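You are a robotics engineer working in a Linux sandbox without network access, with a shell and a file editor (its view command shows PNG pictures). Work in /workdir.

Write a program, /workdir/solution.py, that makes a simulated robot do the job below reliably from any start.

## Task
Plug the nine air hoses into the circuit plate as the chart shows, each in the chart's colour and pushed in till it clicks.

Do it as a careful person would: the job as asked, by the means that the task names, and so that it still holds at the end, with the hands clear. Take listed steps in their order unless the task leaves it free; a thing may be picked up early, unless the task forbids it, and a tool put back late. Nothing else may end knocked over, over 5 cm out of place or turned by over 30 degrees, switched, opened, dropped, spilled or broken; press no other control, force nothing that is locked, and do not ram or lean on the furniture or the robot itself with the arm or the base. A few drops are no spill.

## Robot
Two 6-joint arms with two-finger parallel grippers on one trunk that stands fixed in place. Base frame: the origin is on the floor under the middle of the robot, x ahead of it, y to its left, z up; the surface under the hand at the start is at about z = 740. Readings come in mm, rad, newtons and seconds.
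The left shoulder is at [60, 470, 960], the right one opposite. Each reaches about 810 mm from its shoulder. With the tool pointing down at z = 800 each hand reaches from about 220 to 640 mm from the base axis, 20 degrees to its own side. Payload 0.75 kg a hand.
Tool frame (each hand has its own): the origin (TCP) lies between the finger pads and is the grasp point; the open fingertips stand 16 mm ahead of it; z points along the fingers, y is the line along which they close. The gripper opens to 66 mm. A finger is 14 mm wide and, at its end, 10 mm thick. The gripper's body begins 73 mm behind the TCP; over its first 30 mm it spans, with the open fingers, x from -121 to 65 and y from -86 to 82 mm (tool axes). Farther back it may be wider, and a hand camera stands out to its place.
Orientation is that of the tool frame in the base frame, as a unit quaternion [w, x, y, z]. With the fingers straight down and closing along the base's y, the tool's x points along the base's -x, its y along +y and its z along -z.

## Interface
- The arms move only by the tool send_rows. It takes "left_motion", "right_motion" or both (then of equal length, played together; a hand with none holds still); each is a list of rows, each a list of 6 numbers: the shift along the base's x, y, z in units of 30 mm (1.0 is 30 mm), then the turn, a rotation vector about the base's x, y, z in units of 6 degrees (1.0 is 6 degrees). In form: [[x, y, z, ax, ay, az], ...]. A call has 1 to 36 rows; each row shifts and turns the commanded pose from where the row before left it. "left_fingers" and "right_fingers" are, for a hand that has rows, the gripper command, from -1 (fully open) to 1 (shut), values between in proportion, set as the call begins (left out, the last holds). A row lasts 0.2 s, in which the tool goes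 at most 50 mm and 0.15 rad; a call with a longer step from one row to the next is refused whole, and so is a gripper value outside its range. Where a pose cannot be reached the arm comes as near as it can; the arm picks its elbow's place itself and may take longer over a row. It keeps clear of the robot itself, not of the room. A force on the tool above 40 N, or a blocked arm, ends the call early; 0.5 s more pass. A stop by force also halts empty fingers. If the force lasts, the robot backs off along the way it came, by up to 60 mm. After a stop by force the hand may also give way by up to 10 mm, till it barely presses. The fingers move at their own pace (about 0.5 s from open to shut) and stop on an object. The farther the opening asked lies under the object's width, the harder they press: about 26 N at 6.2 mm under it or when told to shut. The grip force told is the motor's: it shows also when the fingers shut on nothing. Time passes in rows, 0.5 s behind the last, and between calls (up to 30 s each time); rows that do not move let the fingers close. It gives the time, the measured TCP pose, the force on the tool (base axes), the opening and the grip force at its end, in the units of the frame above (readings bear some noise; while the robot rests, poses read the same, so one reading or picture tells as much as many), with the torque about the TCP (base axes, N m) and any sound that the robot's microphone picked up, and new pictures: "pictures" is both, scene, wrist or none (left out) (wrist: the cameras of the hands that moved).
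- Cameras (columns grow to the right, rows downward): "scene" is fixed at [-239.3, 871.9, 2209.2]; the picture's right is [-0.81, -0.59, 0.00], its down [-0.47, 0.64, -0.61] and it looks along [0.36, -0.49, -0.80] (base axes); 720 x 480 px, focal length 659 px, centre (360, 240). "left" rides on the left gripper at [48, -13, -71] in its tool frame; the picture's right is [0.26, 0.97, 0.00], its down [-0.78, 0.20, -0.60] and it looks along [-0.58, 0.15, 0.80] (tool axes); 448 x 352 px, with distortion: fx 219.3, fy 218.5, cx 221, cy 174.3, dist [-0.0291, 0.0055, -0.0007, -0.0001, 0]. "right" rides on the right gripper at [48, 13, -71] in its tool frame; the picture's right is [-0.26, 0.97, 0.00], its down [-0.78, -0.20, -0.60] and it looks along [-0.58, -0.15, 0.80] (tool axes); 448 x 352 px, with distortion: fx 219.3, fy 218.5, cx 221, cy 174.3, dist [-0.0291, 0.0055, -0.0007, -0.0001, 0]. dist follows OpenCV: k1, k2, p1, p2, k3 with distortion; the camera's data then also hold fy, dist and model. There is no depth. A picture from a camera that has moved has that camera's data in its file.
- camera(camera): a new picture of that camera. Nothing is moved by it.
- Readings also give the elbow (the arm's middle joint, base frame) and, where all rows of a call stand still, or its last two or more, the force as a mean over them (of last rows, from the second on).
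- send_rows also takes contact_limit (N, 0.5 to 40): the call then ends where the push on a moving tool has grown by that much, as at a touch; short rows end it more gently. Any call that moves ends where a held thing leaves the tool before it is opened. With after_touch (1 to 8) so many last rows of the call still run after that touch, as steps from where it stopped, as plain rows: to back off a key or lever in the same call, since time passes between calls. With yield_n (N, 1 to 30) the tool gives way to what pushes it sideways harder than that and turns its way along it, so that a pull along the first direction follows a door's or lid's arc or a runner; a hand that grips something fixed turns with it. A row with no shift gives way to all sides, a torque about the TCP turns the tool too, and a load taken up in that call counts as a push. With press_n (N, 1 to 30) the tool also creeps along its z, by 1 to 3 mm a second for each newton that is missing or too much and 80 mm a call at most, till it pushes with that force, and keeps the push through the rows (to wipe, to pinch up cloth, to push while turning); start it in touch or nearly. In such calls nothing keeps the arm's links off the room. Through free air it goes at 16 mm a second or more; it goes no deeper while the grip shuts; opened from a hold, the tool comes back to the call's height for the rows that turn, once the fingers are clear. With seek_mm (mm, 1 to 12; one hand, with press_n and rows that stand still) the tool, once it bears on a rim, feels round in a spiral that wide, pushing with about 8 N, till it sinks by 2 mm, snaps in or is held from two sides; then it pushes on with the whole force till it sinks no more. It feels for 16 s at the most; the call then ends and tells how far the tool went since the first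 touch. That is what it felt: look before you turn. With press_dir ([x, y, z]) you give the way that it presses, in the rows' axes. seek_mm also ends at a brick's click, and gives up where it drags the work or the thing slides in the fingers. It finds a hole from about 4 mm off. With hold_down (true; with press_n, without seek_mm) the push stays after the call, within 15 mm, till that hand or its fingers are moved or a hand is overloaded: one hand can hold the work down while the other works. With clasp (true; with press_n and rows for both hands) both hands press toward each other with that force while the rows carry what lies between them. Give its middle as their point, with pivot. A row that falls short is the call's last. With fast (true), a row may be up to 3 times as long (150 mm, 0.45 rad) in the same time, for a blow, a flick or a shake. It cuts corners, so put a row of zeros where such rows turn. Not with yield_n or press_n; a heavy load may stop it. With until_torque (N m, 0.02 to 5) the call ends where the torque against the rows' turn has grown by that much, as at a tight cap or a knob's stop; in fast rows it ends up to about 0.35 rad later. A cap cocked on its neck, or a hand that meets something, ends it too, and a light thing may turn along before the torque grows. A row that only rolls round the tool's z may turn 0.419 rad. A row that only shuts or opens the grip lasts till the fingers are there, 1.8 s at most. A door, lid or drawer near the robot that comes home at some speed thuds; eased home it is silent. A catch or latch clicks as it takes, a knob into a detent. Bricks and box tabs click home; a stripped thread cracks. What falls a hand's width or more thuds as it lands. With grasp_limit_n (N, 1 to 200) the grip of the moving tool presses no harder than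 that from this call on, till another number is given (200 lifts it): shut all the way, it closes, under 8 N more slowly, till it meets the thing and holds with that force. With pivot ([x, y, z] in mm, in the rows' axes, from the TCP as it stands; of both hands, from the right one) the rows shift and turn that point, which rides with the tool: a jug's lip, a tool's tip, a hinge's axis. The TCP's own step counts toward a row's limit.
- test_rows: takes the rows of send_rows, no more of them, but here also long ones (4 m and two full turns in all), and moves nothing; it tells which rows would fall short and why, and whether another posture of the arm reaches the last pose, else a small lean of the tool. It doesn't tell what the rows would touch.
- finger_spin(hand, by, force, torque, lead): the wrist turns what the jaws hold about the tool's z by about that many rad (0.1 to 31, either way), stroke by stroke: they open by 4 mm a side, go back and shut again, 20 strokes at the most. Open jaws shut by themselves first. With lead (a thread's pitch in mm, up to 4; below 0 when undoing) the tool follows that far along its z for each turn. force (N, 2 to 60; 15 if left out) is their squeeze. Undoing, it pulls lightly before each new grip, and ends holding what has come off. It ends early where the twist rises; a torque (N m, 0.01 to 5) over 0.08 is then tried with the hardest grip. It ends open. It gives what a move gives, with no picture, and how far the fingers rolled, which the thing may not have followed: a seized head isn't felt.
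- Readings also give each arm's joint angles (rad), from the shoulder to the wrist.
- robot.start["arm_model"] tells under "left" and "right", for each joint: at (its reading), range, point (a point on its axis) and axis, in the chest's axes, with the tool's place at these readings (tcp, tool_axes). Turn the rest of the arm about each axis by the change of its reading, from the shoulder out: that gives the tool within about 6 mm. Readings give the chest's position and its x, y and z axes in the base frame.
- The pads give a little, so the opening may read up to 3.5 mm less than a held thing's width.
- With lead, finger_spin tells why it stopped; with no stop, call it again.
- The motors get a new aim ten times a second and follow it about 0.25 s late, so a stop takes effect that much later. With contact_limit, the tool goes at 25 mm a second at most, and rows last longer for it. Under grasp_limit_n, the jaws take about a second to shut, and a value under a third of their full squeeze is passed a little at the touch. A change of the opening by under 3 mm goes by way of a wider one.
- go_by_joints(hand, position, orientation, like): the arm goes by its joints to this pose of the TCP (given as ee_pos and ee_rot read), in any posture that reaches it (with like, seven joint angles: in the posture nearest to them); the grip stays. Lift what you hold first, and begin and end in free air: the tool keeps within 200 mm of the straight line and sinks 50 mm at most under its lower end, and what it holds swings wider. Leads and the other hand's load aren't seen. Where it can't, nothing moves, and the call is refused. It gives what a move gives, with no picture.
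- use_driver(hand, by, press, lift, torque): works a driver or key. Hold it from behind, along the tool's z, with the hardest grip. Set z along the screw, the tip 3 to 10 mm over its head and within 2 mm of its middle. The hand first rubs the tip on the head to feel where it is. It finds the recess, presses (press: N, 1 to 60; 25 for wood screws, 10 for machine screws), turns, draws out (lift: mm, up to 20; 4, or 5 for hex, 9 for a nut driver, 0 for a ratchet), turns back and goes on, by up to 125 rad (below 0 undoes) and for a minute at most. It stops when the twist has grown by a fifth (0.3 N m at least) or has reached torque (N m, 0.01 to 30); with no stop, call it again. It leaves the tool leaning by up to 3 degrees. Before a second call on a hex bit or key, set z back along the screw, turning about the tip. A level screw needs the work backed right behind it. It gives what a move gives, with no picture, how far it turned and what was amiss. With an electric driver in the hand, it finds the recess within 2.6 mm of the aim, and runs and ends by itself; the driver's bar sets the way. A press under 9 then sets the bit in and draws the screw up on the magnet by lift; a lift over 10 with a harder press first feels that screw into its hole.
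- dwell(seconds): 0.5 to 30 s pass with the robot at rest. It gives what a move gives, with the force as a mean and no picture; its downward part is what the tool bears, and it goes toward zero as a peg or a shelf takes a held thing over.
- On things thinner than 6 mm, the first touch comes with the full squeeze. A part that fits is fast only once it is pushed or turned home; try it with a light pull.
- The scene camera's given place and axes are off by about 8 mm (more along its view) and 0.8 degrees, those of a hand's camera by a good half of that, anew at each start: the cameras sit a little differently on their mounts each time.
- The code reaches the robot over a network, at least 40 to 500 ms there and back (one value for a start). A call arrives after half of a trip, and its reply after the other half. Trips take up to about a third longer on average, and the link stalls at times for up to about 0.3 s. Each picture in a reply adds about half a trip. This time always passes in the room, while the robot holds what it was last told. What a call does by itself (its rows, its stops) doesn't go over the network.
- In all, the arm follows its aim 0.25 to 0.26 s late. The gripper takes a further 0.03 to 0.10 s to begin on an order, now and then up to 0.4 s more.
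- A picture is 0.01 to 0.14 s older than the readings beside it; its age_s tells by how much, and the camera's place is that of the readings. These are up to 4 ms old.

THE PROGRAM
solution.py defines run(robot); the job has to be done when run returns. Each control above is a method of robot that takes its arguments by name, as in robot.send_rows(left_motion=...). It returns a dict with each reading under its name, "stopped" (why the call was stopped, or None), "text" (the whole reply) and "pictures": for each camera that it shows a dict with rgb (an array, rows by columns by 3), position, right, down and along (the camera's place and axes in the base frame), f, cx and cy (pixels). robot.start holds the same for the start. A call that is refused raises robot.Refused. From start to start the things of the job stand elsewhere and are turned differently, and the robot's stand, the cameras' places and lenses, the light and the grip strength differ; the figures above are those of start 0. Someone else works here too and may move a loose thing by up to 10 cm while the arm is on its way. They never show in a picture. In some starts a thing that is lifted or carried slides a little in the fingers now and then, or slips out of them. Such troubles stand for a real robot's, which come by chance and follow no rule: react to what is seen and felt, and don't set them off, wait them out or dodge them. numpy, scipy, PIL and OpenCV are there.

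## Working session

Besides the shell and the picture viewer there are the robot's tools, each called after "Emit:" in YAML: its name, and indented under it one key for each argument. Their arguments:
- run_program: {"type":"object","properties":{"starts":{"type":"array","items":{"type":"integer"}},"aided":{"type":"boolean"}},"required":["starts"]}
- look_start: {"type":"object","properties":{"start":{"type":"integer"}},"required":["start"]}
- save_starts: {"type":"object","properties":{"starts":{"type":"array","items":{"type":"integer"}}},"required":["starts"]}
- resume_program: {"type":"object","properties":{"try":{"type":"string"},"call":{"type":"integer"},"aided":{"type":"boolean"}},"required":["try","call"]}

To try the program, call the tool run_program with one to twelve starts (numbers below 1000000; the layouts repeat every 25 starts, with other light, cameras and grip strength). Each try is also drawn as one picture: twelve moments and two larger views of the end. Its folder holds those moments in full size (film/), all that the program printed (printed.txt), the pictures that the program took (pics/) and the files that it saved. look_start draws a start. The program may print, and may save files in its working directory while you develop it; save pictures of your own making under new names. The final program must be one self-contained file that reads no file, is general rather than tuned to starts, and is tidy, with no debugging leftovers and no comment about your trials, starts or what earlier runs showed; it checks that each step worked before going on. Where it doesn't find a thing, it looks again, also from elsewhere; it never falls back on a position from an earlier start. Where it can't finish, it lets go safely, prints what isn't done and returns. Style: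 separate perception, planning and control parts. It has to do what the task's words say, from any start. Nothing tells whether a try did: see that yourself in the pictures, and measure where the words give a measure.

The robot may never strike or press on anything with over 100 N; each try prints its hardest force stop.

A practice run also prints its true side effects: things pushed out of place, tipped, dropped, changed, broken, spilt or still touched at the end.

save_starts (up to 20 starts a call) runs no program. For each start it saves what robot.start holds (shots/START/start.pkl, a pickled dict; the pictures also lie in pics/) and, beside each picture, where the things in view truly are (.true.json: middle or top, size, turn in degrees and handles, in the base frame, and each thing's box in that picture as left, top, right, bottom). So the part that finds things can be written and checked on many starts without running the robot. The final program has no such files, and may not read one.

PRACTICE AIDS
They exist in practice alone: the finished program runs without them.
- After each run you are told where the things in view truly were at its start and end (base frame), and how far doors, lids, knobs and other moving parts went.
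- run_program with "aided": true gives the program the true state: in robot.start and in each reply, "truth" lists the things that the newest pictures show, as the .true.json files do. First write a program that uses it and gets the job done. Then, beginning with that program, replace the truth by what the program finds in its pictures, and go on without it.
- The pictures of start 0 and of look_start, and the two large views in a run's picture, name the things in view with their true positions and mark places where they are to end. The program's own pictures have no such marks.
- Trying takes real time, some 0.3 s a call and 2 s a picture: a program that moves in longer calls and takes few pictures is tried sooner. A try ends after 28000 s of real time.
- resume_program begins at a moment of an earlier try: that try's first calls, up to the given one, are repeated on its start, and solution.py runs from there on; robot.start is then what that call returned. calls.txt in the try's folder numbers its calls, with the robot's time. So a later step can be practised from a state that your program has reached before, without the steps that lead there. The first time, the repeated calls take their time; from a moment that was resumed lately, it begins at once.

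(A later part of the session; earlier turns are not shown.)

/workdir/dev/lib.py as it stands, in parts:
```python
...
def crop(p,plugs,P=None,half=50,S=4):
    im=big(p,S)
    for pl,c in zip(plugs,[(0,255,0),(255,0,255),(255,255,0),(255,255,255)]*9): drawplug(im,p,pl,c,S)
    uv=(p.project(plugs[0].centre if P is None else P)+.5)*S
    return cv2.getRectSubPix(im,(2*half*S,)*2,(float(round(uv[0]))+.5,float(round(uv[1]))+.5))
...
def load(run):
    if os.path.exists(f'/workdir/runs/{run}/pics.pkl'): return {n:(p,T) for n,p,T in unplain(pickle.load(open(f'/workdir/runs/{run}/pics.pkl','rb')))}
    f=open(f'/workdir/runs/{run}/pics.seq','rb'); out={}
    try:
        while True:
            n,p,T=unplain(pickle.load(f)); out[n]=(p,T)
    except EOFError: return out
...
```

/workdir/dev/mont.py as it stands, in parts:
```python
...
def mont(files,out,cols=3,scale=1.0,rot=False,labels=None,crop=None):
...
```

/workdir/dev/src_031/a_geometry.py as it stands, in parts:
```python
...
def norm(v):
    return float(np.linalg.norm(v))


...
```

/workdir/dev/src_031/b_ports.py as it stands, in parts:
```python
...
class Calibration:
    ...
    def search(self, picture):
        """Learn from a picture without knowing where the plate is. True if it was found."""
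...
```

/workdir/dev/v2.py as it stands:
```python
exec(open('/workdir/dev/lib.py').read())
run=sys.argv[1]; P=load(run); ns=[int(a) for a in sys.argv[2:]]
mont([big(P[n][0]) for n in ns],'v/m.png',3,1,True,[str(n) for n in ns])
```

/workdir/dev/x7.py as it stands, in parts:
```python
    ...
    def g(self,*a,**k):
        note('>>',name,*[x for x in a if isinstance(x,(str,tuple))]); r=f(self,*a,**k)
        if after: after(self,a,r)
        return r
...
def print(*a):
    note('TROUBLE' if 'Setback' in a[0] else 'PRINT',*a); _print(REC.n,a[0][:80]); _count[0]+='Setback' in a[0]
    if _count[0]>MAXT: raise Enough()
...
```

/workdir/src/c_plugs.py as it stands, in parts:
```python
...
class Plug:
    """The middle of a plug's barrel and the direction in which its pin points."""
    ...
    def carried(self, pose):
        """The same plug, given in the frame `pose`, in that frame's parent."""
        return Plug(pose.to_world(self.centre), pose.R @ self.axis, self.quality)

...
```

```bash
cd /workdir; export OMP_NUM_THREADS=1 OPENBLAS_NUM_THREADS=1; cat > dev/t80.py <<'EOF'
exec(open('/workdir/dev/lib.py').read())
import re
ims=[];lab=[]
for run,ns in (('031_start97',[513,534,570,597,656]),('031_start91',[244,266,322])):
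    Pp=load(run); L=open(f'/workdir/runs/{run}/log.txt').read().split('\n')
    for n in ns:
        i=next(k for k,l in enumerate(L) if l.startswith(f'{n} camera'))
        m=re.search(r'held \[(.*?)\] ax\[(.*?)\]',L[i+1]); g=Plug(np.fromstring(m[1],sep=' '),np.fromstring(m[2],sep=' '))
        p,T=Pp[n]; ims.append(crop(p,[g.carried(T[p.hand])],half=56,S=3)); lab.append(f'{run[-2:]} {n}')
mont(ims,'v/m.png',4,1,True,lab)
EOF
python3 dev/t80.py
```

```text
(no output)
```

View /workdir/v/m.png

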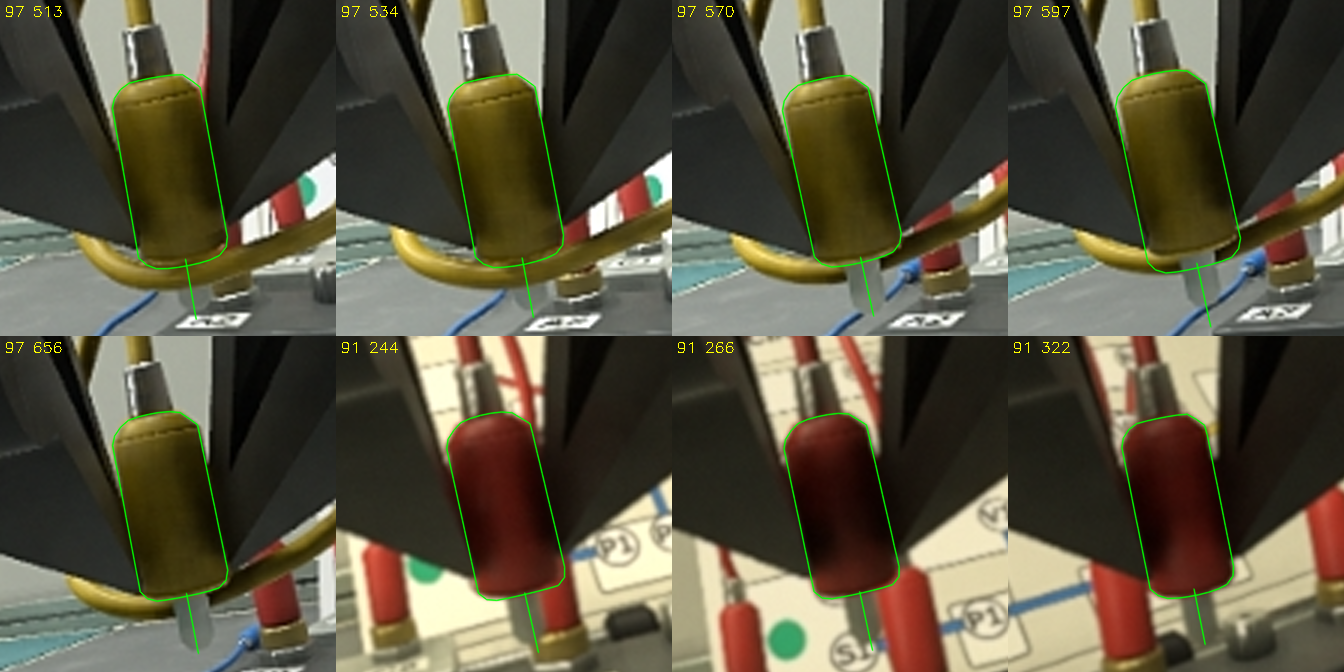

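```bash
cd /workdir; f(){ awk -v a=$2 -v b=$3 '$1+0>=a && $1 ~ /^[0-9]+$/ {f=1} $1+0>b && $1 ~ /^[0-9]+$/ {f=0} f' runs/$1/log.txt | cut -c1-${4:-190} | grep -v "camera {"; }; f 031_start92 232 266; echo ......; f 031_start92 472 500
```

```text
232 send_rows t=540.7 left n=2 p=[494.2, 35.3, 814.2] F=[-9.1, 10.3, 19.5] w=12.7   {'heard': 'snap'}
   # push 11 [ 2.09 -1.57 -9.59]
   # SEATED A1 left 0 [ 1.25  0.02 -1.89] [ 2.56 -0.54 -9.59]
233 send_rows t=542.6 left n=5 p=[494.2, 35.4, 814.5] F=[-3.8, 4.4, 3.7] w=12.7   
   # >> let_go left
234 send_rows t=544.4 left n=3 p=[494.8, 33.7, 816.5] F=[1.8, -2.1, -0.1] w=26.7 {'left_fingers': 0.21212121212121215}  
235 send_rows t=546.8 left n=7 p=[450.5, 54.7, 848.4] F=[4.6, -6.4, -5.0] w=26.7   
236 send_rows t=550.7 left n=15 p=[385.9, 323.1, 1032.4] F=[5.8, -2.7, 1.3] w=26.7   
   # >> begin yellow ('R2', 'V12')
   # CHECKPOINT 236 236
   # >> find_hose
237 send_rows t=556.8 right n=9 p=[395.3, -414.3, 894.7] F=[-5.1, 0.2, -0.2] w=65.8 {'right_fingers': -1.0}  
239 send_rows t=560.4 left n=9 p=[405.5, 272.0, 890.0] F=[-6.5, 3.0, -0.6] w=65.7 {'left_fingers': -1.0}  
   # PICK 5.27 [400.2 223.7 746.5] ax[-0.99  0.1   0.02] q0.83 ang -89.0 left 54.0 False
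   # >> pick left
241 send_rows t=565.3 right n=9 p=[377.9, -338.0, 1029.8] F=[7.0, 1.2, 2.4] w=65.8   
242 send_rows t=567.7 left n=7 p=[409.1, 216.9, 803.4] F=[-8.3, 4.4, 2.1] w=27.6 {'left_fingers': 0.1515151515151515}  
   # TROUBLE Setback: the plug is not where it was
   # >> regroup
244 dwell t=570.8  {'seconds': 1.0}  
245 send_rows t=572.3 left n=3 p=[409.4, 216.5, 803.4] F=[-6.0, 3.6, 1.2] w=27.6 {'left_fingers': 0.1515151515151515}  
246 send_rows t=574.8 left n=7 p=[444.2, 213.3, 851.2] F=[-9.7, 5.8, 0.9] w=27.6   
247 send_rows t=578.2 left n=12 p=[386.8, 321.9, 1031.1] F=[6.6, -2.6, 2.5] w=27.6   
   # CHECKPOINT 247 247
   # >> find_hose
248 send_rows t=581.0 left n=9 p=[486.8, 199.5, 889.4] F=[-7.7, 4.7, 0.1] w=65.8 {'left_fingers': -1.0}  
250 send_rows t=585.3 left n=8 p=[571.4, 194.2, 877.3] F=[2.1, -0.6, 2.9] w=65.8 {'left_fingers': -1.0}  
252 send_rows t=589.8 left n=9 p=[425.6, 212.1, 889.3] F=[9.2, -5.7, -1.6] w=65.8 {'left_fingers': -1.0}  
254 send_rows t=593.7 left n=7 p=[532.7, 271.6, 887.4] F=[-7.4, 3.7, 1.7] w=65.8 {'left_fingers': -1.0}  
256 send_rows t=597.6 left n=7 p=[408.1, 271.4, 891.2] F=[8.2, -4.2, -2.4] w=65.8 {'left_fingers': -1.0}  
   # PICK 20.42 [400.5 223.3 745.8] ax[-1.    0.1   0.02] q0.73 ang -88.7 left 54.0 False
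   # >> pick left
258 send_rows t=602.0 left n=7 p=[408.6, 217.7, 801.3] F=[-9.9, 5.8, 1.2] w=27.5 {'left_fingers': 0.1515151515151515}  
   # TROUBLE Setback: the plug is not where it was
   # >> regroup
260 dwell t=604.9  {'seconds': 1.0}  
261 send_rows t=606.4 left n=3 p=[409.0, 217.2, 801.3] F=[-6.3, 3.3, 1.7] w=27.5 {'left_fingers': 0.1515151515151515}  
262 send_rows t=608.8 left n=7 p=[443.9, 213.8, 847.8] F=[-10.9, 5.5, 0.9] w=27.5   
263 send_rows t=612.0 left n=11 p=[385.0, 324.4, 1033.2] F=[6.3, -2.7, 2.0] w=27.5   
   # CHECKPOINT 263 263
   # >> find_hose
264 send_rows t=614.9 left n=9 p=[488.5, 200.4, 889.5] F=[-7.3, 5.2, 0.0] w=65.5 {'left_fingers': -1.0}  
266 send_rows t=619.4 left n=8 p=[572.6, 193.2, 877.7] F=[1.5, -0.8, 3.3] w=65.5 {'left_fingers': -1.0}  
......
   # hanging [396.5  51.9 981.6] ax[ 0.01  0.02 -1.  ] q0.94 ang 179.5
473 send_rows t=1090.9 right n=7 p=[402.2, 36.7, 988.9] F=[-5.8, -6.9, 0.4] w=65.4   
   # hanging [394.8  45.1 981. ] ax[-0.02 -0.05 -1.  ] q0.92 ang -179.1
475 dwell t=1093.9  {'seconds': 1.0}  
476 send_rows t=1095.6 right n=4 p=[399.9, 31.0, 990.0] F=[0.2, 0.9, -4.0] w=65.4   
   # hanging [394.7  45.3 980.5] ax[-0.04 -0.12 -0.99] q0.94 ang -177.7
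   # >> settle right
478 send_rows t=1098.3 right n=4 p=[399.1, 30.7, 988.9] F=[-6.3, -6.2, -1.2] w=65.4   
   # left [-0.77  1.02 -0.41 -1.35  0.37  0.15]
   # >> close right
479 send_rows t=1100.3 right n=3 p=[399.1, 31.0, 989.1] F=[-5.9, -6.2, -0.4] w=12.7 {'right_fingers': 1.0}  
   # expected [ 1.8  0.8 10.4] ax[0.82 0.01 0.57] q0.94 ang 55.3 got [2.3 0.1 8.5] ax[0.82 0.02 0.57] q0.85 ang 55.4
481 send_rows t=1103.4 left n=6 p=[344.0, 92.6, 1113.2] F=[5.4, -8.1, 4.9] w=12.5   
   # CHECKPOINT 481 481
   # >> bring_first left ('V14', 'S2')
482 send_rows t=1111.8 left n=21 p=[404.3, 22.0, 950.3] F=[-2.4, 5.4, 2.4] w=12.5 right n=21 p=[445.9, -71.6, 1017.4] F=[-6.5, -3.5, -0.3] w=12.5   {'left hand out of reach, approached as fa
483 send_rows t=1119.2 left n=30 p=[343.1, 95.1, 1107.5] F=[-4.6, 7.2, -4.8] w=12.5 right n=30 p=[403.9, 32.1, 984.7] F=[-4.4, -5.3, 0.5] w=12.5   
   # TROUBLE Setback: a move has failed: the way is out of reach
   # >> regroup
484 dwell t=1121.2  {'seconds': 1.0}  
   # CHECKPOINT 486 486
   # >> bring_first left ('V14', 'S2')
487 send_rows t=1130.0 left n=23 p=[395.7, 76.5, 1067.8] F=[-0.9, -1.1, 1.9] w=12.5 right n=23 p=[327.7, -22.1, 992.0] F=[3.9, 5.6, -2.1] w=12.5   {'right hand out of reach, approached as fa
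488 go_by_joints t=1131.5 left n=0 p=[374.9, 56.4, 1034.9] F=[0.5, 0.3, 2.0] w=12.5 {'hand': 'left', 'position': [375.73550725098534, 57.456878333082855, 1037.2371271734155], 'orientation': 
489 send_rows t=1134.2 left n=21 p=[391.3, 77.7, 1072.2] F=[0.9, -1.2, -3.9] w=12.5 right n=21 p=[327.5, -23.5, 990.2] F=[2.2, 2.3, -0.5] w=12.5   {'right hand out of reach, approached as fa
490 go_by_joints t=1135.9 left n=0 p=[379.4, 100.4, 1097.1] F=[1.3, -1.1, -4.3] w=12.5 {'hand': 'left', 'position': [378.7470088275266, 102.12557322312263, 1117.4236017134763], 'orientation'
491 go_by_joints t=1137.8 right n=0 p=[343.6, -18.3, 1006.1] F=[-4.2, -4.2, 0.9] w=12.5 {'hand': 'right', 'position': [345.78715348034183, -15.7231027446133, 1015.3160584056185], 'orientatio
492 send_rows t=1141.6 left n=14 p=[341.7, 93.7, 1109.5] F=[-5.5, 7.1, -3.9] w=12.5 right n=14 p=[407.1, 30.6, 983.5] F=[-6.2, -6.0, -2.3] w=12.5   
   # TROUBLE Setback: a move has failed: the way is out of reach
   # >> regroup
493 dwell t=1143.7  {'seconds': 1.0}  
   # CHECKPOINT 495 495
   # >> bring_first left ('V14', 'S2')
496 send_rows t=1156.7 left n=23 p=[419.4, -0.9, 915.4] F=[-5.4, 4.5, 2.0] w=12.5 right n=23 p=[313.9, -19.2, 921.1] F=[0.2, 1.3, 2.8] w=12.2   
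497 send_rows t=1159.1 left n=7 p=[420.8, -2.7, 862.6] F=[1.2, -0.8, 1.4] w=12.5 right n=7 p=[314.5, -19.1, 865.8] F=[0.2, 0.3, 2.7] w=12.3   
   # >> plug_in
498 send_rows t=1161.3 left n=5 p=[420.1, -2.2, 841.1] F=[-0.8, 0.5, 1.8] w=12.5   
   # held [-0.5 -0.4 14.3] ax[0.77 0.   0.63] q0.81 ang 50.6 port True [-0.06  0.01 -0.06]
500 send_rows t=1163.8 left n=2 p=[417.4, 1.2, 832.6] F=[2.9, -3.1, -2.7] w=12.5   
```

```bash
cd /workdir; f(){ awk -v a=$2 -v b=$3 '$1+0>=a && $1 ~ /^[0-9]+$/ {f=1} $1+0>b && $1 ~ /^[0-9]+$/ {f=0} f' runs/$1/log.txt | cut -c1-${4:-190} | grep -v "camera {"; }; f 031_start85 208 226; echo ......; f 031_start98 243 260; echo .....; f 031_start88 140 152
```

```text
   # PICK 14.7 [ 550.7 -370.8  746.7] ax[ 1.    0.05 -0.02] q1.00 ang 91.2 right 54.0 False
   # >> pick right
209 send_rows t=424.2 right n=33 p=[543.1, -366.9, 806.1] F=[5.2, 1.6, -4.7] w=27.5 {'right_fingers': 0.1515151515151515}  
211 send_rows t=426.8 right n=8 p=[544.5, -366.4, 773.8] F=[1.1, -0.5, 2.3] w=27.5   
   # >> settle right
213 send_rows t=428.2 right n=2 p=[543.9, -366.8, 764.3] F=[-4.6, -1.8, 3.4] w=27.5   
214 send_rows t=429.3 right n=2 p=[545.7, -367.3, 764.2] F=[-4.2, 0.2, 3.8] w=27.5   
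   # left [-0.03  0.31  1.03 -1.67  1.6  -0.68]
   # >> settle right
215 send_rows t=430.3 right n=2 p=[545.1, -368.1, 759.3] F=[-4.4, -1.8, 3.0] w=27.5   
216 send_rows t=431.5 right n=3 p=[545.8, -367.0, 760.2] F=[0.9, 1.4, -2.9] w=27.5   
   # left [-0.18 -0.08 -0.   -1.11  1.63 -0.63]
   # >> close right
217 send_rows t=432.9 right n=3 p=[545.4, -367.5, 760.3] F=[0.0, 0.2, 0.0] w=12.6 {'right_fingers': 1.0}  
   # expected [-0.4  0.  12.3] ax[0.79 0.01 0.61] q0.98 ang 52.5 got [-0.4 -0.9 12.7] ax[ 0.84 -0.    0.54] q0.98 ang 57.0
219 send_rows t=436.4 right n=10 p=[515.5, -369.3, 827.8] F=[0.4, -0.3, 0.7] w=0.0  stopped in row 10 (right hand): the held thing left the tool; the commanded pose is now the measured one 
   # TROUBLE Setback: a move has failed: stopped in row 10 (right hand): the held thing left the tool; the commanded pose is now the measured one
   # >> regroup
220 dwell t=438.0  {'seconds': 1.0}  
221 send_rows t=439.4 right n=3 p=[515.9, -369.4, 828.0] F=[-0.8, -0.7, 2.3] w=25.9 {'right_fingers': 0.21212121212121215}  
222 send_rows t=441.5 right n=7 p=[480.0, -371.3, 876.1] F=[5.9, 1.2, -3.6] w=25.9   
223 send_rows t=443.9 right n=36 p=[522.2, -314.0, 955.6] F=[1.6, 0.0, -1.2] w=25.9   {'right hand out of reach, approached as far as the arm can': "row 9 (row 9: the arm can't take that pos
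224 go_by_joints t=445.0 right n=0 p=[517.5, -263.5, 1003.6] F=[1.1, 0.9, -1.9] w=25.9 {'hand': 'right', 'position': [519.4540514468288, -261.4095267097985, 1023.5816597727057], 'orientation
225 send_rows t=450.7 right n=25 p=[383.0, -328.5, 1034.7] F=[1.1, 0.7, -5.4] w=25.9   
   # CHECKPOINT 225 225
   # >> find_hose
226 send_rows t=453.2 right n=9 p=[522.3, -366.8, 890.2] F=[-7.7, -1.3, 0.3] w=66.0 {'right_fingers': -1.0}  
......
243 send_rows t=527.5 right n=9 p=[334.9, -333.3, 1031.3] F=[5.7, 2.0, 2.6] w=66.0   
244 send_rows t=535.2 left n=34 p=[475.3, 187.4, 806.5] F=[0.7, -0.1, 2.2] w=28.0 {'left_fingers': 0.1515151515151515}  
246 send_rows t=537.9 left n=6 p=[474.1, 185.6, 772.1] F=[0.7, 0.5, 2.8] w=28.0   
   # >> settle left
248 send_rows t=539.8 left n=2 p=[472.7, 186.3, 762.9] F=[-3.8, 4.0, 3.3] w=28.0   
249 send_rows t=540.9 left n=2 p=[473.6, 185.1, 763.1] F=[-4.5, 3.7, 2.9] w=28.0   
   # left [0.35 0.49 0.34 1.21 1.17 0.28]
   # >> settle left
250 send_rows t=542.2 left n=2 p=[474.1, 185.2, 758.8] F=[-3.7, 2.8, 2.5] w=28.0   
   # left [-0.14  0.44 -0.38  0.62  0.75  0.59]
   # >> close left
251 send_rows t=543.8 left n=3 p=[474.3, 185.7, 758.5] F=[-3.7, 3.7, 2.6] w=12.3 {'left_fingers': 1.0}  
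   # expected [-0.4 -0.1 12. ] ax[ 0.8  -0.01  0.6 ] q1.00 ang 53.4 got [ 0.   0.3 11.4] ax[0.79 0.01 0.61] q0.96 ang 52.3
253 send_rows t=547.1 left n=8 p=[449.2, 191.3, 828.8] F=[-1.1, 0.5, 3.0] w=0.1  stopped in row 8 (left hand): the held thing left the tool; the commanded pose is now the measured one 
   # TROUBLE Setback: a move has failed: stopped in row 8 (left hand): the held thing left the tool; the commanded pose is now the measured one
   # >> regroup
254 dwell t=548.8  {'seconds': 1.0}  
255 send_rows t=550.4 left n=3 p=[448.8, 191.8, 828.5] F=[-0.7, 1.4, 2.1] w=25.9 {'left_fingers': 0.21212121212121215}  
256 send_rows t=552.6 left n=7 p=[414.0, 200.2, 873.2] F=[4.6, -4.0, -3.7] w=25.9   
257 send_rows t=559.6 left n=31 p=[332.5, 332.7, 1029.1] F=[1.7, -1.1, -2.8] w=25.9   
258 go_by_joints t=560.5 left n=0 p=[334.7, 334.3, 1031.6] F=[-4.0, 2.3, -3.1] w=25.9 {'hand': 'left', 'position': [336.9204968177624, 331.83855301283575, 1037.5358549641746], 'orientation':
   # CHECKPOINT 258 258
   # >> find_hose
259 send_rows t=563.3 left n=10 p=[476.5, 191.0, 891.3] F=[-10.4, 5.6, -0.3] w=65.9 {'left_fingers': -1.0}  
   # PICK 6.43 [480.  193.  746.8] ax[ 0.98 -0.18 -0.02] q1.00 ang 91.2 left 54.0 False
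   # >> pick left
.....
140 send_rows t=311.7 left n=3 p=[522.1, -93.7, 815.8] F=[-0.5, 1.9, -0.7] w=25.8 {'left_fingers': 0.21212121212121215}  
141 send_rows t=314.0 left n=7 p=[486.2, -60.9, 850.5] F=[5.4, -9.4, -5.3] w=25.8   
142 send_rows t=318.0 left n=15 p=[376.2, 325.1, 1035.2] F=[6.4, -2.3, 2.1] w=25.8   
   # >> begin red ('V2', 'B1')
   # CHECKPOINT 142 142
   # >> find_hose
143 send_rows t=327.2 right n=11 p=[558.5, -460.8, 896.5] F=[-12.1, 1.3, -1.2] w=65.5 {'right_fingers': -1.0}  
145 send_rows t=330.3 right n=6 p=[558.7, -363.1, 896.6] F=[-13.2, -2.6, -0.3] w=65.5 {'right_fingers': -1.0}  
   # PICK 24.51 [ 543.  -527.   746.3] ax[ 1.   -0.07  0.04] q1.00 ang 87.8 right 54.0 False
   # >> pick right
147 send_rows t=338.9 right n=33 p=[535.7, -536.6, 810.6] F=[6.3, -0.9, -3.0] w=27.7 {'right_fingers': 0.1515151515151515}  
   # TROUBLE Setback: the hose lies out of reach
   # >> regroup
149 dwell t=341.6  {'seconds': 1.0}  
150 send_rows t=343.1 right n=3 p=[535.4, -536.9, 811.1] F=[5.8, -0.9, -2.9] w=27.7 {'right_fingers': 0.1515151515151515}  
151 send_rows t=345.7 right n=8 p=[498.1, -532.5, 859.6] F=[5.5, -0.7, -3.8] w=27.7   
152 send_rows t=353.6 right n=35 p=[377.9, -326.0, 1034.1] F=[1.6, 0.3, -4.7] w=27.7   
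   # CHECKPOINT 152 152
   # >> find_hose
```

```bash
cd /workdir; grep -E "^(482|487|489) " runs/031_start92/log.txt | cut -c150-900; echo; grep -h "out of reach, appr" runs/031_*/log.txt | sed -E 's/.*arm can.: //' | cut -c1-220 | sed -E 's/[0-9]+/N/g' | sort | uniq -c | sort -rn | head; export OMP_NUM_THREADS=1 OPENBLAS_NUM_THREADS=1; python3 dev/v2.py 031_start92 240 243 259
```

```text
'left hand out of reach, approached as far as the arm can': "row 18 (row 18: the arm can't take that pose from this posture; short by 11.0 mm and 0.035 rad)"}
right hand out of reach, approached as far as the arm can': "row 13 (row 13: the arm can't take that pose from this posture; short by 3.0 mm and 0.035 rad)"}
right hand out of reach, approached as far as the arm can': "row 5 (row 5: the arm can't take that pose from this posture; short by 4.0 mm and 0.017 rad)"}

     12 "row N (row N: the arm can't take that pose from this posture; short by N.N mm and N.N rad)"}
```

View /workdir/v/m.png

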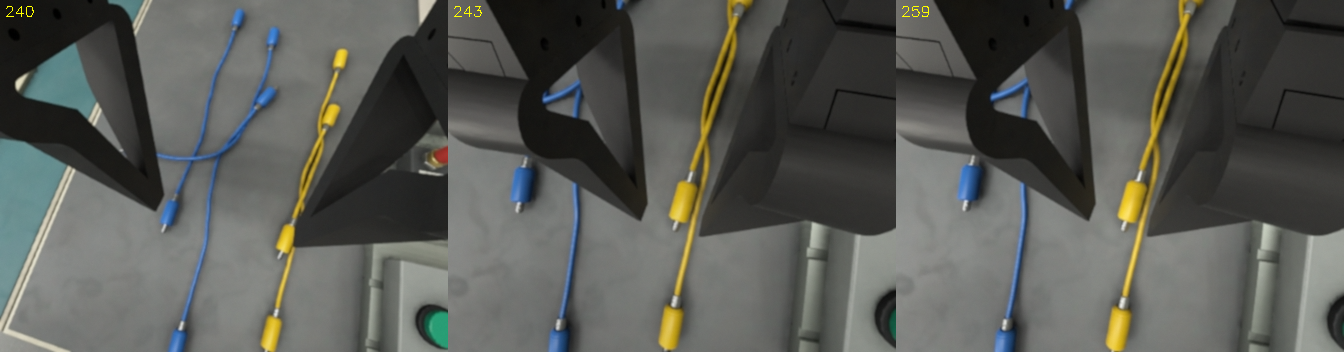

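```bash
cd /workdir; cat > dev/t81.py <<'EOF'
import re,glob,collections,numpy as np
W=[];big=[];seqs=[]
for f in sorted(glob.glob('runs/02[3-9]_*/log.txt')+glob.glob('runs/03*_*/log.txt')):
    L=open(f).read().split('\n'); last=''; cur=[]
    for i,l in enumerate(L):
        if '# >>' in l and 'settle' not in l and 'close' not in l: last=l.split('>>')[1].strip()
        if '>> close' in l:
            m=re.search(r'w=([\d.]+)',L[i+1]); 
            if m: W.append((float(m[1]),f[5:17],L[i+1].split()[0],last))
        for m in re.finditer(r'F=\[(.*?)\]',l):
            F=np.array(eval(m[1]))
            if np.linalg.norm(F)>27 : big.append((round(float(np.linalg.norm(F))),f[5:17],l.split()[0],last))
        if 'passed its limit' in l and 'TROUBLE' not in l: print('STOP',f[5:17],l[:8],last,re.search(r'at (\d+) N',l)[1])
print([w for w in W if 13.4<w[0] or 4.5<w[0]<11.5])
print(len(W),sorted(big,reverse=True)[:30])
EOF
python3 dev/t81.py
```

```text
STOP 023_start57/ 435 send regroup 40
STOP 023_start57/ 535 send let_go left 40
STOP 023_start57/ 539 send regroup 40
STOP 023_start57/ 547 send regroup 40
STOP 023_start57/ 550 send hand_over 40
STOP 023_start57/ 554 send regroup 40
STOP 023_start57/ 557 send hand_over 40
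STOP 023_start60/ 558 send let_go left 40
STOP 023_start60/ 562 send regroup 40
STOP 023_start60/ 604 send find_hose 40
STOP 023_start60/ 609 send regroup 40
STOP 023_start60/ 611 send find_hose 40
STOP 023_start75/ 726 send hand_over 40
STOP 023_start75/ 881 send retrieve 42
STOP 023_start75/ 928 send retrieve 42
STOP 023_start75/ 975 send retrieve 40
STOP 023_start75/ 1022 sen retrieve 40
STOP 025_start77/ 305 send pick right 40
STOP 025_start77/ 306 send pick right 41
STOP 025_start77/ 361 send pick right 42
STOP 025_start77/ 362 send pick right 42
STOP 025_start77/ 418 send pick right 40
STOP 025_start77/ 419 send pick right 44
STOP 025_start77/ 473 send pick right 40
STOP 025_start77/ 474 send pick right 44
STOP 025_start77/ 530 send pick right 40
STOP 025_start77/ 531 send pick right 42
STOP 025_start77/ 585 send pick right 40
STOP 025_start77/ 586 send pick right 42
STOP 025_start77/ 642 send pick right 40
STOP 025_start77/ 643 send pick right 44
STOP 025_start77/ 697 send pick right 42
STOP 025_start77/ 698 send pick right 42
STOP 027_start83/ 188 send let_go left 40
STOP 031_start95/ 401 send retrieve 53
STOP 031_start95/ 430 send retrieve 56
[(5.2, '023_start52/', '131', 'hand_over'), (13.8, '023_start73/', '489', 'hand_over'), (17.1, '027_start86/', '176', 'pick right'), (13.6, '030_start83/', '298', 'hand_over'), (11.0, '030_start87/', '356', 'hand_over'), (8.1, '030_start87/', '737', 'hand_over')]
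867 [(40, '023_start57/', '546', 'regroup'), (38, '027_start83/', '187', 'let_go left'), (38, '023_start75/', '1020', 'retrieve'), (36, '025_start77/', '528', 'pick right'), (32, '025_start77/', '360', 'pick right'), (31, '023_start55/', '562', 'plug_in'), (30, '031_start97/', '586', 'plug_in'), (30, '031_start96/', '531', 'plug_in'), (30, '031_start95/', '513', 'plug_in'), (30, '027_start84/', '249', 'pick left'), (30, '023_start75/', '604', 'plug_in'), (30, '023_start52/', '375', 'retrieve'), (29, '031_start95/', '515', 'plug_in'), (29, '027_start78/', '242', 'find_hose'), (29, '025_start77/', '695', 'pick right'), (29, '023_start75/', '603', 'plug_in'), (28, '031_start97/', '585', 'plug_in'), (28, '031_start97/', '561', 'plug_in'), (28, '031_start95/', '512', 'plug_in'), (28, '027_start86/', '247', 'plug_in'), (28, '025_start77/', '416', 'pick right'), (27, '031_start97/', '550', 'plug_in'), (27, '027_start86/', '246', 'plug_in')]
```

```bash
cd /workdir; cat > dev/t82.py <<'EOF'
import re,glob,collections,numpy as np
tot=collections.Counter(); att=collections.Counter()
for f in sorted(glob.glob('runs/02[037]_*/log.txt')+glob.glob('runs/03*_*/log.txt')):
    L=open(f).read().split('\n'); cur=[]; after=[]
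    i=0
    while i<len(L):
        l=L[i]
        if '# landing' in l:
            cur=[]; j=i+1; snap=False; pulls=[]
            while j<len(L) and not any(k in L[j] for k in('# landing','# SEATED','# TROUBLE','# above','# held')):
                if '# push' in L[j]:
                    m=re.search(r'push (\d+) \[(.*?)\]',L[j]); cur.append((int(m[1]),np.fromstring(m[2],sep=' '))); pulls=[]
                elif 'send_rows' in L[j]:
                    m=re.findall(r'F=\[(.*?)\]',L[j]); pulls.append(eval(m[0])[2])
                j+=1
            ok=j<len(L) and 'SEATED' in L[j]
            if ok: tot['ok%d'%len(cur)]+=1; att[int(L[j].split()[4])]+=1
            else:
                d=min([c[1][2] for c in cur] or [0])
                tot['rim' if d>-3 else 'deep']+=1
                if d<-3: print(f[5:17],L[i-1].split()[0],' '.join(f'{c[0]}:{c[1][2]:.1f}/{np.hypot(*c[1][:2]):.0f}' for c in cur),'pull',pulls[:3])
        i+=1
print(sorted(tot.items()),sorted(att.items()))
EOF
python3 dev/t82.py
```

```text
023_start51/ 630 5:-0.3/4 8:-4.5/7 pull [-5.3, -6.6, -3.7]
023_start55/ 242 5:-0.1/4 8:-4.3/7 11:-8.5/8 pull [0.0, -0.7, 0.3]
023_start55/ 467 5:-7.4/1 8:-10.7/1 11:-11.3/2 13:-14.4/3 pull [-4.8, -5.6, -3.3]
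023_start55/ 478 5:-11.5/2 8:-12.1/1 11:-14.9/3 pull [-5.8, -4.9, -3.5]
023_start55/ 487 5:-11.7/1 8:-12.5/2 11:-13.2/2 pull [-6.1, -5.1, -4.0]
023_start58/ 341 5:-3.8/3 8:-5.1/2 11:-5.9/2 13:-6.2/2 15:-6.4/2 17:-6.6/1 17:-6.7/1 pull [-14.1, -13.3, -4.4]
023_start58/ 361 5:-3.6/3 8:-4.9/2 11:-5.6/2 13:-6.1/2 15:-6.2/2 17:-6.4/2 17:-6.8/2 pull [-13.9, -4.9, -3.8]
023_start60/ 583 5:-0.7/4 8:-4.7/6 11:-8.5/7 13:-9.0/8 pull [-6.6, -5.7, -7.2]
023_start73/ 274 5:-3.8/2 8:-5.1/2 11:-5.3/2 13:-5.9/2 15:-6.1/2 17:-6.5/2 17:-6.8/2 pull [-7.8, -7.3, -0.9]
023_start75/ 478 5:-3.7/0 8:-6.0/1 11:-6.6/1 13:-7.1/2 15:-7.7/4 17:-7.9/5 17:-8.2/6 pull [-5.4, -5.0, -6.3]
023_start75/ 498 5:-1.9/2 8:-3.3/4 11:-5.5/5 13:-7.0/6 15:-7.2/6 17:-7.8/7 pull [-7.9, -6.5, -5.7]
023_start75/ 540 5:-4.2/2 8:-6.2/1 11:-6.9/1 13:-7.2/1 15:-7.9/1 17:-8.0/2 17:-8.2/2 pull [-12.8, -10.5, -6.3]
023_start75/ 555 5:-4.0/1 8:-6.0/2 11:-7.1/2 13:-7.2/2 15:-7.7/3 17:-8.0/4 17:-8.1/4 pull [-10.4, -4.6, -2.4]
023_start75/ 569 5:-1.9/1 8:-3.9/3 11:-6.7/3 13:-7.6/3 15:-7.8/4 17:-8.1/4 17:-8.1/4 pull [-5.7, -6.5, -6.4]
023_start75/ 584 5:-2.6/2 8:-4.2/2 11:-5.1/2 13:-5.4/3 15:-5.9/3 17:-6.0/3 17:-6.2/3 pull [-6.1, -5.8, -6.0]
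023_start75/ 597 5:0.3/1 8:-1.9/2 11:-4.7/2 13:-5.7/3 15:-6.0/3 17:-6.6/4 17:-6.8/4 pull [-7.4, -5.8, -6.3]
027_start86/ 239 5:-4.5/1 8:-5.2/2 11:-6.2/1 13:-6.3/1 15:-6.5/1 17:-8.4/1 17:-8.7/1 pull [-15.3, -16.1, -4.0]
027_start86/ 253 5:-6.0/1 8:-7.0/1 11:-8.0/1 13:-8.2/1 15:-8.4/1 17:-8.6/1 17:-8.4/1 pull [-13.7, -4.8, -3.7]
027_start86/ 267 5:-6.2/1 8:-6.9/1 11:-7.9/1 13:-8.0/1 15:-8.0/1 17:-8.1/1 17:-8.2/1 pull [-15.1, -5.2, -3.4]
027_start86/ 282 5:-3.7/2 8:-4.7/2 11:-5.5/3 13:-5.7/3 15:-5.8/2 17:-5.9/2 17:-6.2/2 pull [-4.8, -5.2, -3.1]
027_start86/ 311 5:-2.4/3 8:-3.8/2 11:-5.2/2 13:-5.5/2 15:-5.7/2 17:-6.0/2 17:-6.0/2 pull [-9.1, -4.6, -4.1]
027_start86/ 323 5:-3.7/2 8:-5.0/2 11:-5.8/2 13:-5.9/2 15:-5.9/2 17:-6.1/2 17:-6.5/2 pull [-12.7, -5.1, -3.3]
030_start77/ 249 5:-3.7/1 8:-5.1/1 11:-5.7/1 13:-5.9/1 15:-6.1/1 17:-6.5/1 17:-6.5/1 pull [-13.4, -15.0, -4.4]
030_start77/ 262 5:-4.5/1 8:-5.2/1 11:-5.7/1 13:-6.5/1 15:-6.6/1 17:-6.8/1 17:-7.1/1 pull [-14.9, -15.5, -18.5]
030_start77/ 277 5:-3.6/1 8:-5.3/1 11:-5.6/1 13:-6.3/1 15:-6.3/1 17:-6.7/1 17:-6.7/1 pull [-15.1, -13.4, -2.4]
031_start91/ 275 5:-0.7/2 8:-2.9/5 11:-4.2/5 13:-4.8/5 15:-5.3/5 17:-5.6/5 17:-6.1/4 pull [-15.0, -4.3, -4.8]
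031_start91/ 307 5:-3.2/4 8:-4.1/4 11:-5.0/4 13:-5.4/4 15:-6.1/4 17:-6.2/4 17:-6.2/4 pull [-14.5, -5.0]
031_start95/ 508 5:-4.1/2 8:-5.6/2 11:-6.3/1 13:-7.2/1 15:-7.5/0 17:-7.5/1 17:-7.8/1 pull [-11.5, -6.2, -1.6]
031_start97/ 507 5:-0.5/2 8:-8.8/8 pull [-6.2, -4.7, -4.1]
031_start97/ 528 5:-2.1/5 8:-6.4/5 11:-7.2/7 pull [-5.2, -6.0]
031_start97/ 543 5:-4.2/5 8:-5.4/5 11:-5.8/5 13:-7.1/5 15:-7.3/5 17:-7.9/4 17:-7.9/4 pull [-6.4, -5.6, -6.2]
031_start97/ 555 5:-4.1/4 8:-6.1/4 11:-7.2/4 13:-7.5/4 15:-7.7/4 17:-7.8/4 17:-7.9/4 pull [-6.2, -4.3]
031_start97/ 579 5:-3.8/3 8:-5.4/3 11:-6.6/3 13:-7.1/3 15:-7.6/3 17:-7.8/2 17:-7.9/2 pull [-12.7, -15.0, -4.3]
031_start97/ 600 5:-2.7/1 8:-10.3/4 11:-10.4/5 13:-10.6/5 15:-14.3/8 pull [-6.0, -4.2, -6.4]
031_start97/ 610 5:-10.4/3 8:-10.6/4 11:-10.9/5 13:-14.4/8 pull [-6.0, -4.6, -6.4]
031_start97/ 619 5:-10.4/3 8:-10.7/4 11:-14.2/7 pull [-6.3, -5.6, -6.2]
031_start97/ 630 5:-1.9/4 8:-10.2/8 pull [-5.2, -5.3, -6.2]
031_start97/ 637 5:-9.1/6 8:-10.3/7 pull [-6.2, -6.5, 3.7]
031_start97/ 644 5:-10.2/2 8:-10.6/3 11:-10.6/5 13:-14.2/6 pull [-6.4, -6.3]
[('deep', 39), ('ok11', 1), ('ok2', 112), ('ok3', 409), ('ok4', 56), ('ok5', 12), ('ok6', 2), ('ok7', 1), ('rim', 115)] [(0, 514), (1, 60), (2, 10), (3, 7), (4, 2)]
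```

```bash
cd /workdir; g(){ awk -v a=$2 -v b=$3 '$1+0>=a && $1 ~ /^[0-9]+$/ {f=1} $1+0>b && $1 ~ /^[0-9]+$/ {f=0} f' runs/$1/log.txt | grep "#\|fingers" | grep -v "above\|CHECK" | awk '/push/{printf "%s ", $3 $4 "," $5 "," $6 $7; next} {print}' | cut -c1-290; }; g 027_start86 222 360; echo; g 030_start77 236 300; echo; g 031_start95 498 530; echo; g 023_start58 330 385
```

```text
   # hanging [385.  -12.6 989.5] ax[-0.49  0.46 -0.74] q0.85 ang -146.7
   # hanging [382.9  -4.7 990.2] ax[-0.36 -0.05 -0.93] q1.00 ang -158.6
   # hanging [383.2  -6.2 987.8] ax[-0.43 -0.06 -0.9 ] q0.92 ang -154.3
   # >> settle right
   # left [-0.39  0.99 -0.54 -0.03  0.11 -0.01]
   # >> close right
230 send_rows t=444.7 right n=3 p=[385.0, -14.8, 984.8] F=[1.3, -0.2, 0.9] w=12.3 {'right_fingers': 1.0}  
   # expected [1.  1.3 9.3] ax[ 0.81 -0.    0.59] q0.92 ang 54.1 got [1.1 0.  8.3] ax[0.8  0.05 0.59] q0.62 ang 53.5
   # >> bring_first right ('B1', 'V2')
   # >> plug_in
   # held [0.7 0.  9.9] ax[0.8  0.01 0.6 ] q0.56 ang 53.4 port True [-0.3  -0.24  0.08]
   # landing [-1.29 -0.52 -3.02]
5[,0.93,-0.34-4.5 8[,1.43,-0.74-5.18] 11[,1.08,-0.26-6.25] 13[,1.18,-0.14-6.35] 15[,1.13,-0.2-6.53] 17[,0.83,-0.36-8.44] 17[,0.92,-0.31-8.67]    # landing [ 0.47  1.99 -3.39]
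5[,1.03,-0.67-5.95] 8[,0.95,-0.66-7.01] 11[,0.94,-0.36-8.02] 13[,1.07,-0.23-8.15] 15[,0.98,-0.11-8.37] 17[,0.96,0.02-8.56] 17[,0.86,-0.21-8.42]    # landing [ 0.35 -0.4  -4.09]
5[,1.01,-0.96-6.23] 8[,0.94,-0.85-6.9 11[,0.98,-0.93-7.87] 13[,0.96,-0.85-8. 15[,1.02,-0.82-7.97] 17[,0.82,-0.75-8.07] 17[,0.79,-0.58-8.24]    # held [-0.2 -0.   8.3] ax[ 0.8  -0.02  0.6 ] q0.52 ang 53.4 port True [-0.33 -0.18  0.19]
   # landing [-3.36  1.13 -1.72]
5[,1.88,-1.56-3.69] 8[,1.85,-1.29-4.71] 11[,2.26,-1.26-5.5 13[,2.27,-1.19-5.7 15[,1.98,-0.79-5.77] 17[,1.86,-0.77-5.92] 17[,1.67,-1.06-6.2    # landing [ 2.57  2.68 -1.4 ]
5[-3.69,0.36,-1.27] 8[-3.88,0.4,-1.43]    # landing [ 2.77  1.36 -1.1 ]
5[-2.58,1.38,-1.29] 8[-2.49,1.54,-1.59]    # held [-0.7 -0.1  8.5] ax[0.8 0.  0.6] q0.56 ang 53.4 port True [-0.21 -0.06  0.4 ]
   # landing [-2.32  2.12 -1.54]
5[-0.13,-2.63,-2.39] 8[,1.18,-1.61-3.79] 11[,1.33,-1.34-5.18] 13[,1.27,-1.12-5.49] 15[,1.29,-1.-5.73] 17[,1.48,-0.9-6. 17[,1.35,-0.88-6.04]    # landing [-1.73  0.22 -2.23]
5[,1.33,-1.28-3.71] 8[,1.21,-1.43-4.95] 11[,1.37,-1.28-5.75] 13[,1.45,-1.1-5.9 15[,1.48,-1.02-5.91] 17[,1.5,-1.02-6.14] 17[,1.3,-0.92-6.46]    # landing [ 2.26  0.77 -1.4 ]
5[-1.96,1.27,-1.57] 8[-2.15,1.27,-1.59]    # TROUBLE Setback: the plug does not click into B1
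   # >> regroup
   # >> bring_first right ('B1', 'V2')
   # >> plug_in
   # held [-0.1  0.3  6.5] ax[0.8  0.01 0.6 ] q0.62 ang 53.1 port True [ 0.04 -0.04  0.02]
   # landing [-1.   -0.61 -1.81]
5[-0.31,-0.86,-1.92] 8[-0.34,-0.53,-2.17]    # landing [ 3.   -0.32 -0.58]
5[,3.53,2.43-0.63] 8[,5.84,4.48-2.18] 

   # hanging [ 358.     6.3 1011.7] ax[-0.31  0.15 -0.94] q1.00 ang -161.9
   # >> settle right
   # left [-0.54 -0.17 -0.89 -0.09 -0.16  0.06]
   # >> close right
240 send_rows t=473.4 right n=3 p=[362.4, 1.3, 1005.0] F=[-6.9, -5.2, -0.9] w=12.7 {'right_fingers': 1.0}  
   # expected [ 3.3  0.6 10.3] ax[ 0.81 -0.    0.58] q1.00 ang 54.2 got [2.9 0.5 9.4] ax[0.78 0.02 0.62] q0.62 ang 51.5
   # >> bring_first right ('B1', 'V2')
   # >> plug_in
   # held [ 2.5  0.5 10. ] ax[ 0.78 -0.01  0.62] q0.67 ang 51.4 port True [0.32 0.59 0.93]
   # landing [-0.74 -0.86 -2.22]
5[,0.99,0.32-3.68] 8[,1.21,0.17-5.06] 11[,1.17,0.41-5.68] 13[,1.34,0.53-5.9 15[,1.26,0.55-6.08] 17[,1.07,0.73-6.45] 17[,1.02,0.8-6.47]    # landing [-0.09 -0.53 -2.21]
5[,0.91,0.37-4.46] 8[,0.75,0.37-5.18] 11[,1.06,0.45-5.66] 13[,0.81,0.64-6.48] 15[,0.93,0.77-6.6 17[,0.83,0.64-6.8 17[,0.77,0.81-7.08]    # landing [-2.72  0.98 -1.4 ]
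5[,0.84,0.24-3.6 8[,0.8,0.17-5.27] 11[,0.96,0.44-5.58] 13[,1.18,0.45-6.33] 15[,1.17,0.54-6.35] 17[,0.84,0.97-6.68] 17[,0.74,1.1-6.72]    # held [2.5 0.6 9.7] ax[ 0.78 -0.01  0.62] q0.60 ang 51.3 port True [0.1  0.64 1.17]
   # landing [ 1.46  1.7  -1.54]
5[,0.68,0.09-3.68] 8[,0.96,0.36-5.37] 11[,0.88,0.42-6.11] 13[,0.65,0.62-8.48] 15[,0.58,0.84-9.46]    # SEATED B1 right 3 [ 1.46  1.7  -1.54] [ 0.27 -0.99 -9.46]
   # >> let_go right
299 send_rows t=592.4 right n=3 p=[465.5, -132.1, 802.0] F=[7.4, 4.2, -1.4] w=26.5 {'right_fingers': 0.21212121212121215}  

498 send_rows t=966.3 right n=3 p=[432.0, -197.0, 860.5] F=[5.0, 1.1, 0.0] w=12.3 {'right_fingers': 1.0}  
   # expected [ 2.1 -0.4  9.6] ax[ 0.8  -0.01  0.59] q0.60 ang 53.6 got [0.1 0.1 8.7] ax[0.81 0.03 0.59] q0.54 ang 53.7
   # >> let_go left
500 send_rows t=968.4 left n=3 p=[410.5, -175.1, 891.9] F=[3.4, -8.4, -2.7] w=25.8 {'left_fingers': 0.21212121212121215}  
   # >> bring_second right V12
   # >> plug_in
   # held [-0.7 -0.4  9.1] ax[0.81 0.03 0.59] q0.65 ang 53.8 port True [-0.32  0.1   0.27]
   # landing [-1.06 -0.31 -1.82]
5[-1.51,-0.44,-4.09] 8[-1.62,-0.27,-5.56] 11[-1.12,-0.11,-6.34] 13[-0.87,-0.03,-7.15] 15[-0.14,0.4,-7.5] 17[-0.27,0.45,-7.54] 17[-0.05,0.5,-7.75]    # landing [ 1.6  -0.41 -2.13]
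5[,1.68,0.66-2.53] 8[,1.89,1.01-2.8 11[,0.43,1.06-7.61] 13[,0.67,0.82-10.02]    # SEATED V12 right 1 [ 1.6  -0.41 -2.13] [  1.01   0.33 -10.02]
   # >> let_go right
528 send_rows t=1021.3 right n=3 p=[421.6, -195.6, 816.0] F=[-3.3, -2.3, -0.4] w=25.4 {'right_fingers': 0.21212121212121215}  
   # >> begin blue ('P3', 'R1')
   # >> find_hose

   # left [ 0.37 -0.01 -0.24  0.31 -0.28  0.03]
   # >> close right
331 send_rows t=718.3 right n=3 p=[460.5, -14.3, 859.9] F=[0.4, 2.2, -0.5] w=12.3 {'right_fingers': 1.0}  
   # expected [ 2.2 -5.4  9.4] ax[0.8 0.  0.6] q0.88 ang 53.4 got [ 1.  -0.2  8.3] ax[0.8  0.02 0.6 ] q0.62 ang 53.3
   # >> let_go left
333 send_rows t=720.8 left n=3 p=[480.7, -5.8, 909.7] F=[6.1, -3.8, -1.7] w=25.6 {'left_fingers': 0.21212121212121215}  
   # >> bring_second right V4
   # >> plug_in
   # held [1.5 1.  8.8] ax[0.79 0.03 0.61] q0.69 ang 52.5 port True [ 0.17 -0.45 -0.85]
   # landing [-0.3   0.13 -1.56]
5[-1.87,1.84,-3.83] 8[-1.85,1.29,-5.14] 11[-1.68,1.33,-5.91] 13[-1.57,1.36,-6.22] 15[-1.18,1.11,-6.38] 17[-1.14,0.84,-6.62] 17[-1.14,0.92,-6.66]    # landing [ 1.56  0.44 -1.15]
5[,1.79,-0.28-1.36] 8[,1.84,-0.35-1.4    # landing [-2.36  0.62 -1.56]
5[-2.08,1.43,-3.6] 8[-1.91,1.18,-4.86] 11[-1.46,1.12,-5.58] 13[-1.33,1.06,-6.06] 15[-1.38,0.95,-6.21] 17[-1.28,0.91,-6.41] 17[-1.29,0.89,-6.84]    # held [1.4 0.6 7.5] ax[0.78 0.03 0.62] q0.77 ang 51.6 port True [-0.07 -0.29 -0.86]
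   # landing [-0.06  0.07 -0.55]
5[-1.86,0.85,-3.17] 8[-1.85,0.82,-4.18] 11[-1.72,0.81,-5.54] 13[-1.02,0.37,-8.64]    # SEATED V4 right 3 [-0.06  0.07 -0.55] [-1.08  0.   -8.64]
   # >> let_go right
382 send_rows t=816.1 right n=3 p=[499.6, -91.7, 814.2] F=[1.1, 1.8, -0.5] w=26.2 {'right_fingers': 0.21212121212121215}  
   # >> begin yellow ('S2', 'V14')
   # >> find_hose
385 send_rows t=827.6 right n=9 p=[450.3, -467.6, 891.9] F=[-7.1, -0.1, -0.2] w=66.0 {'right_fingers': -1.0}  
```

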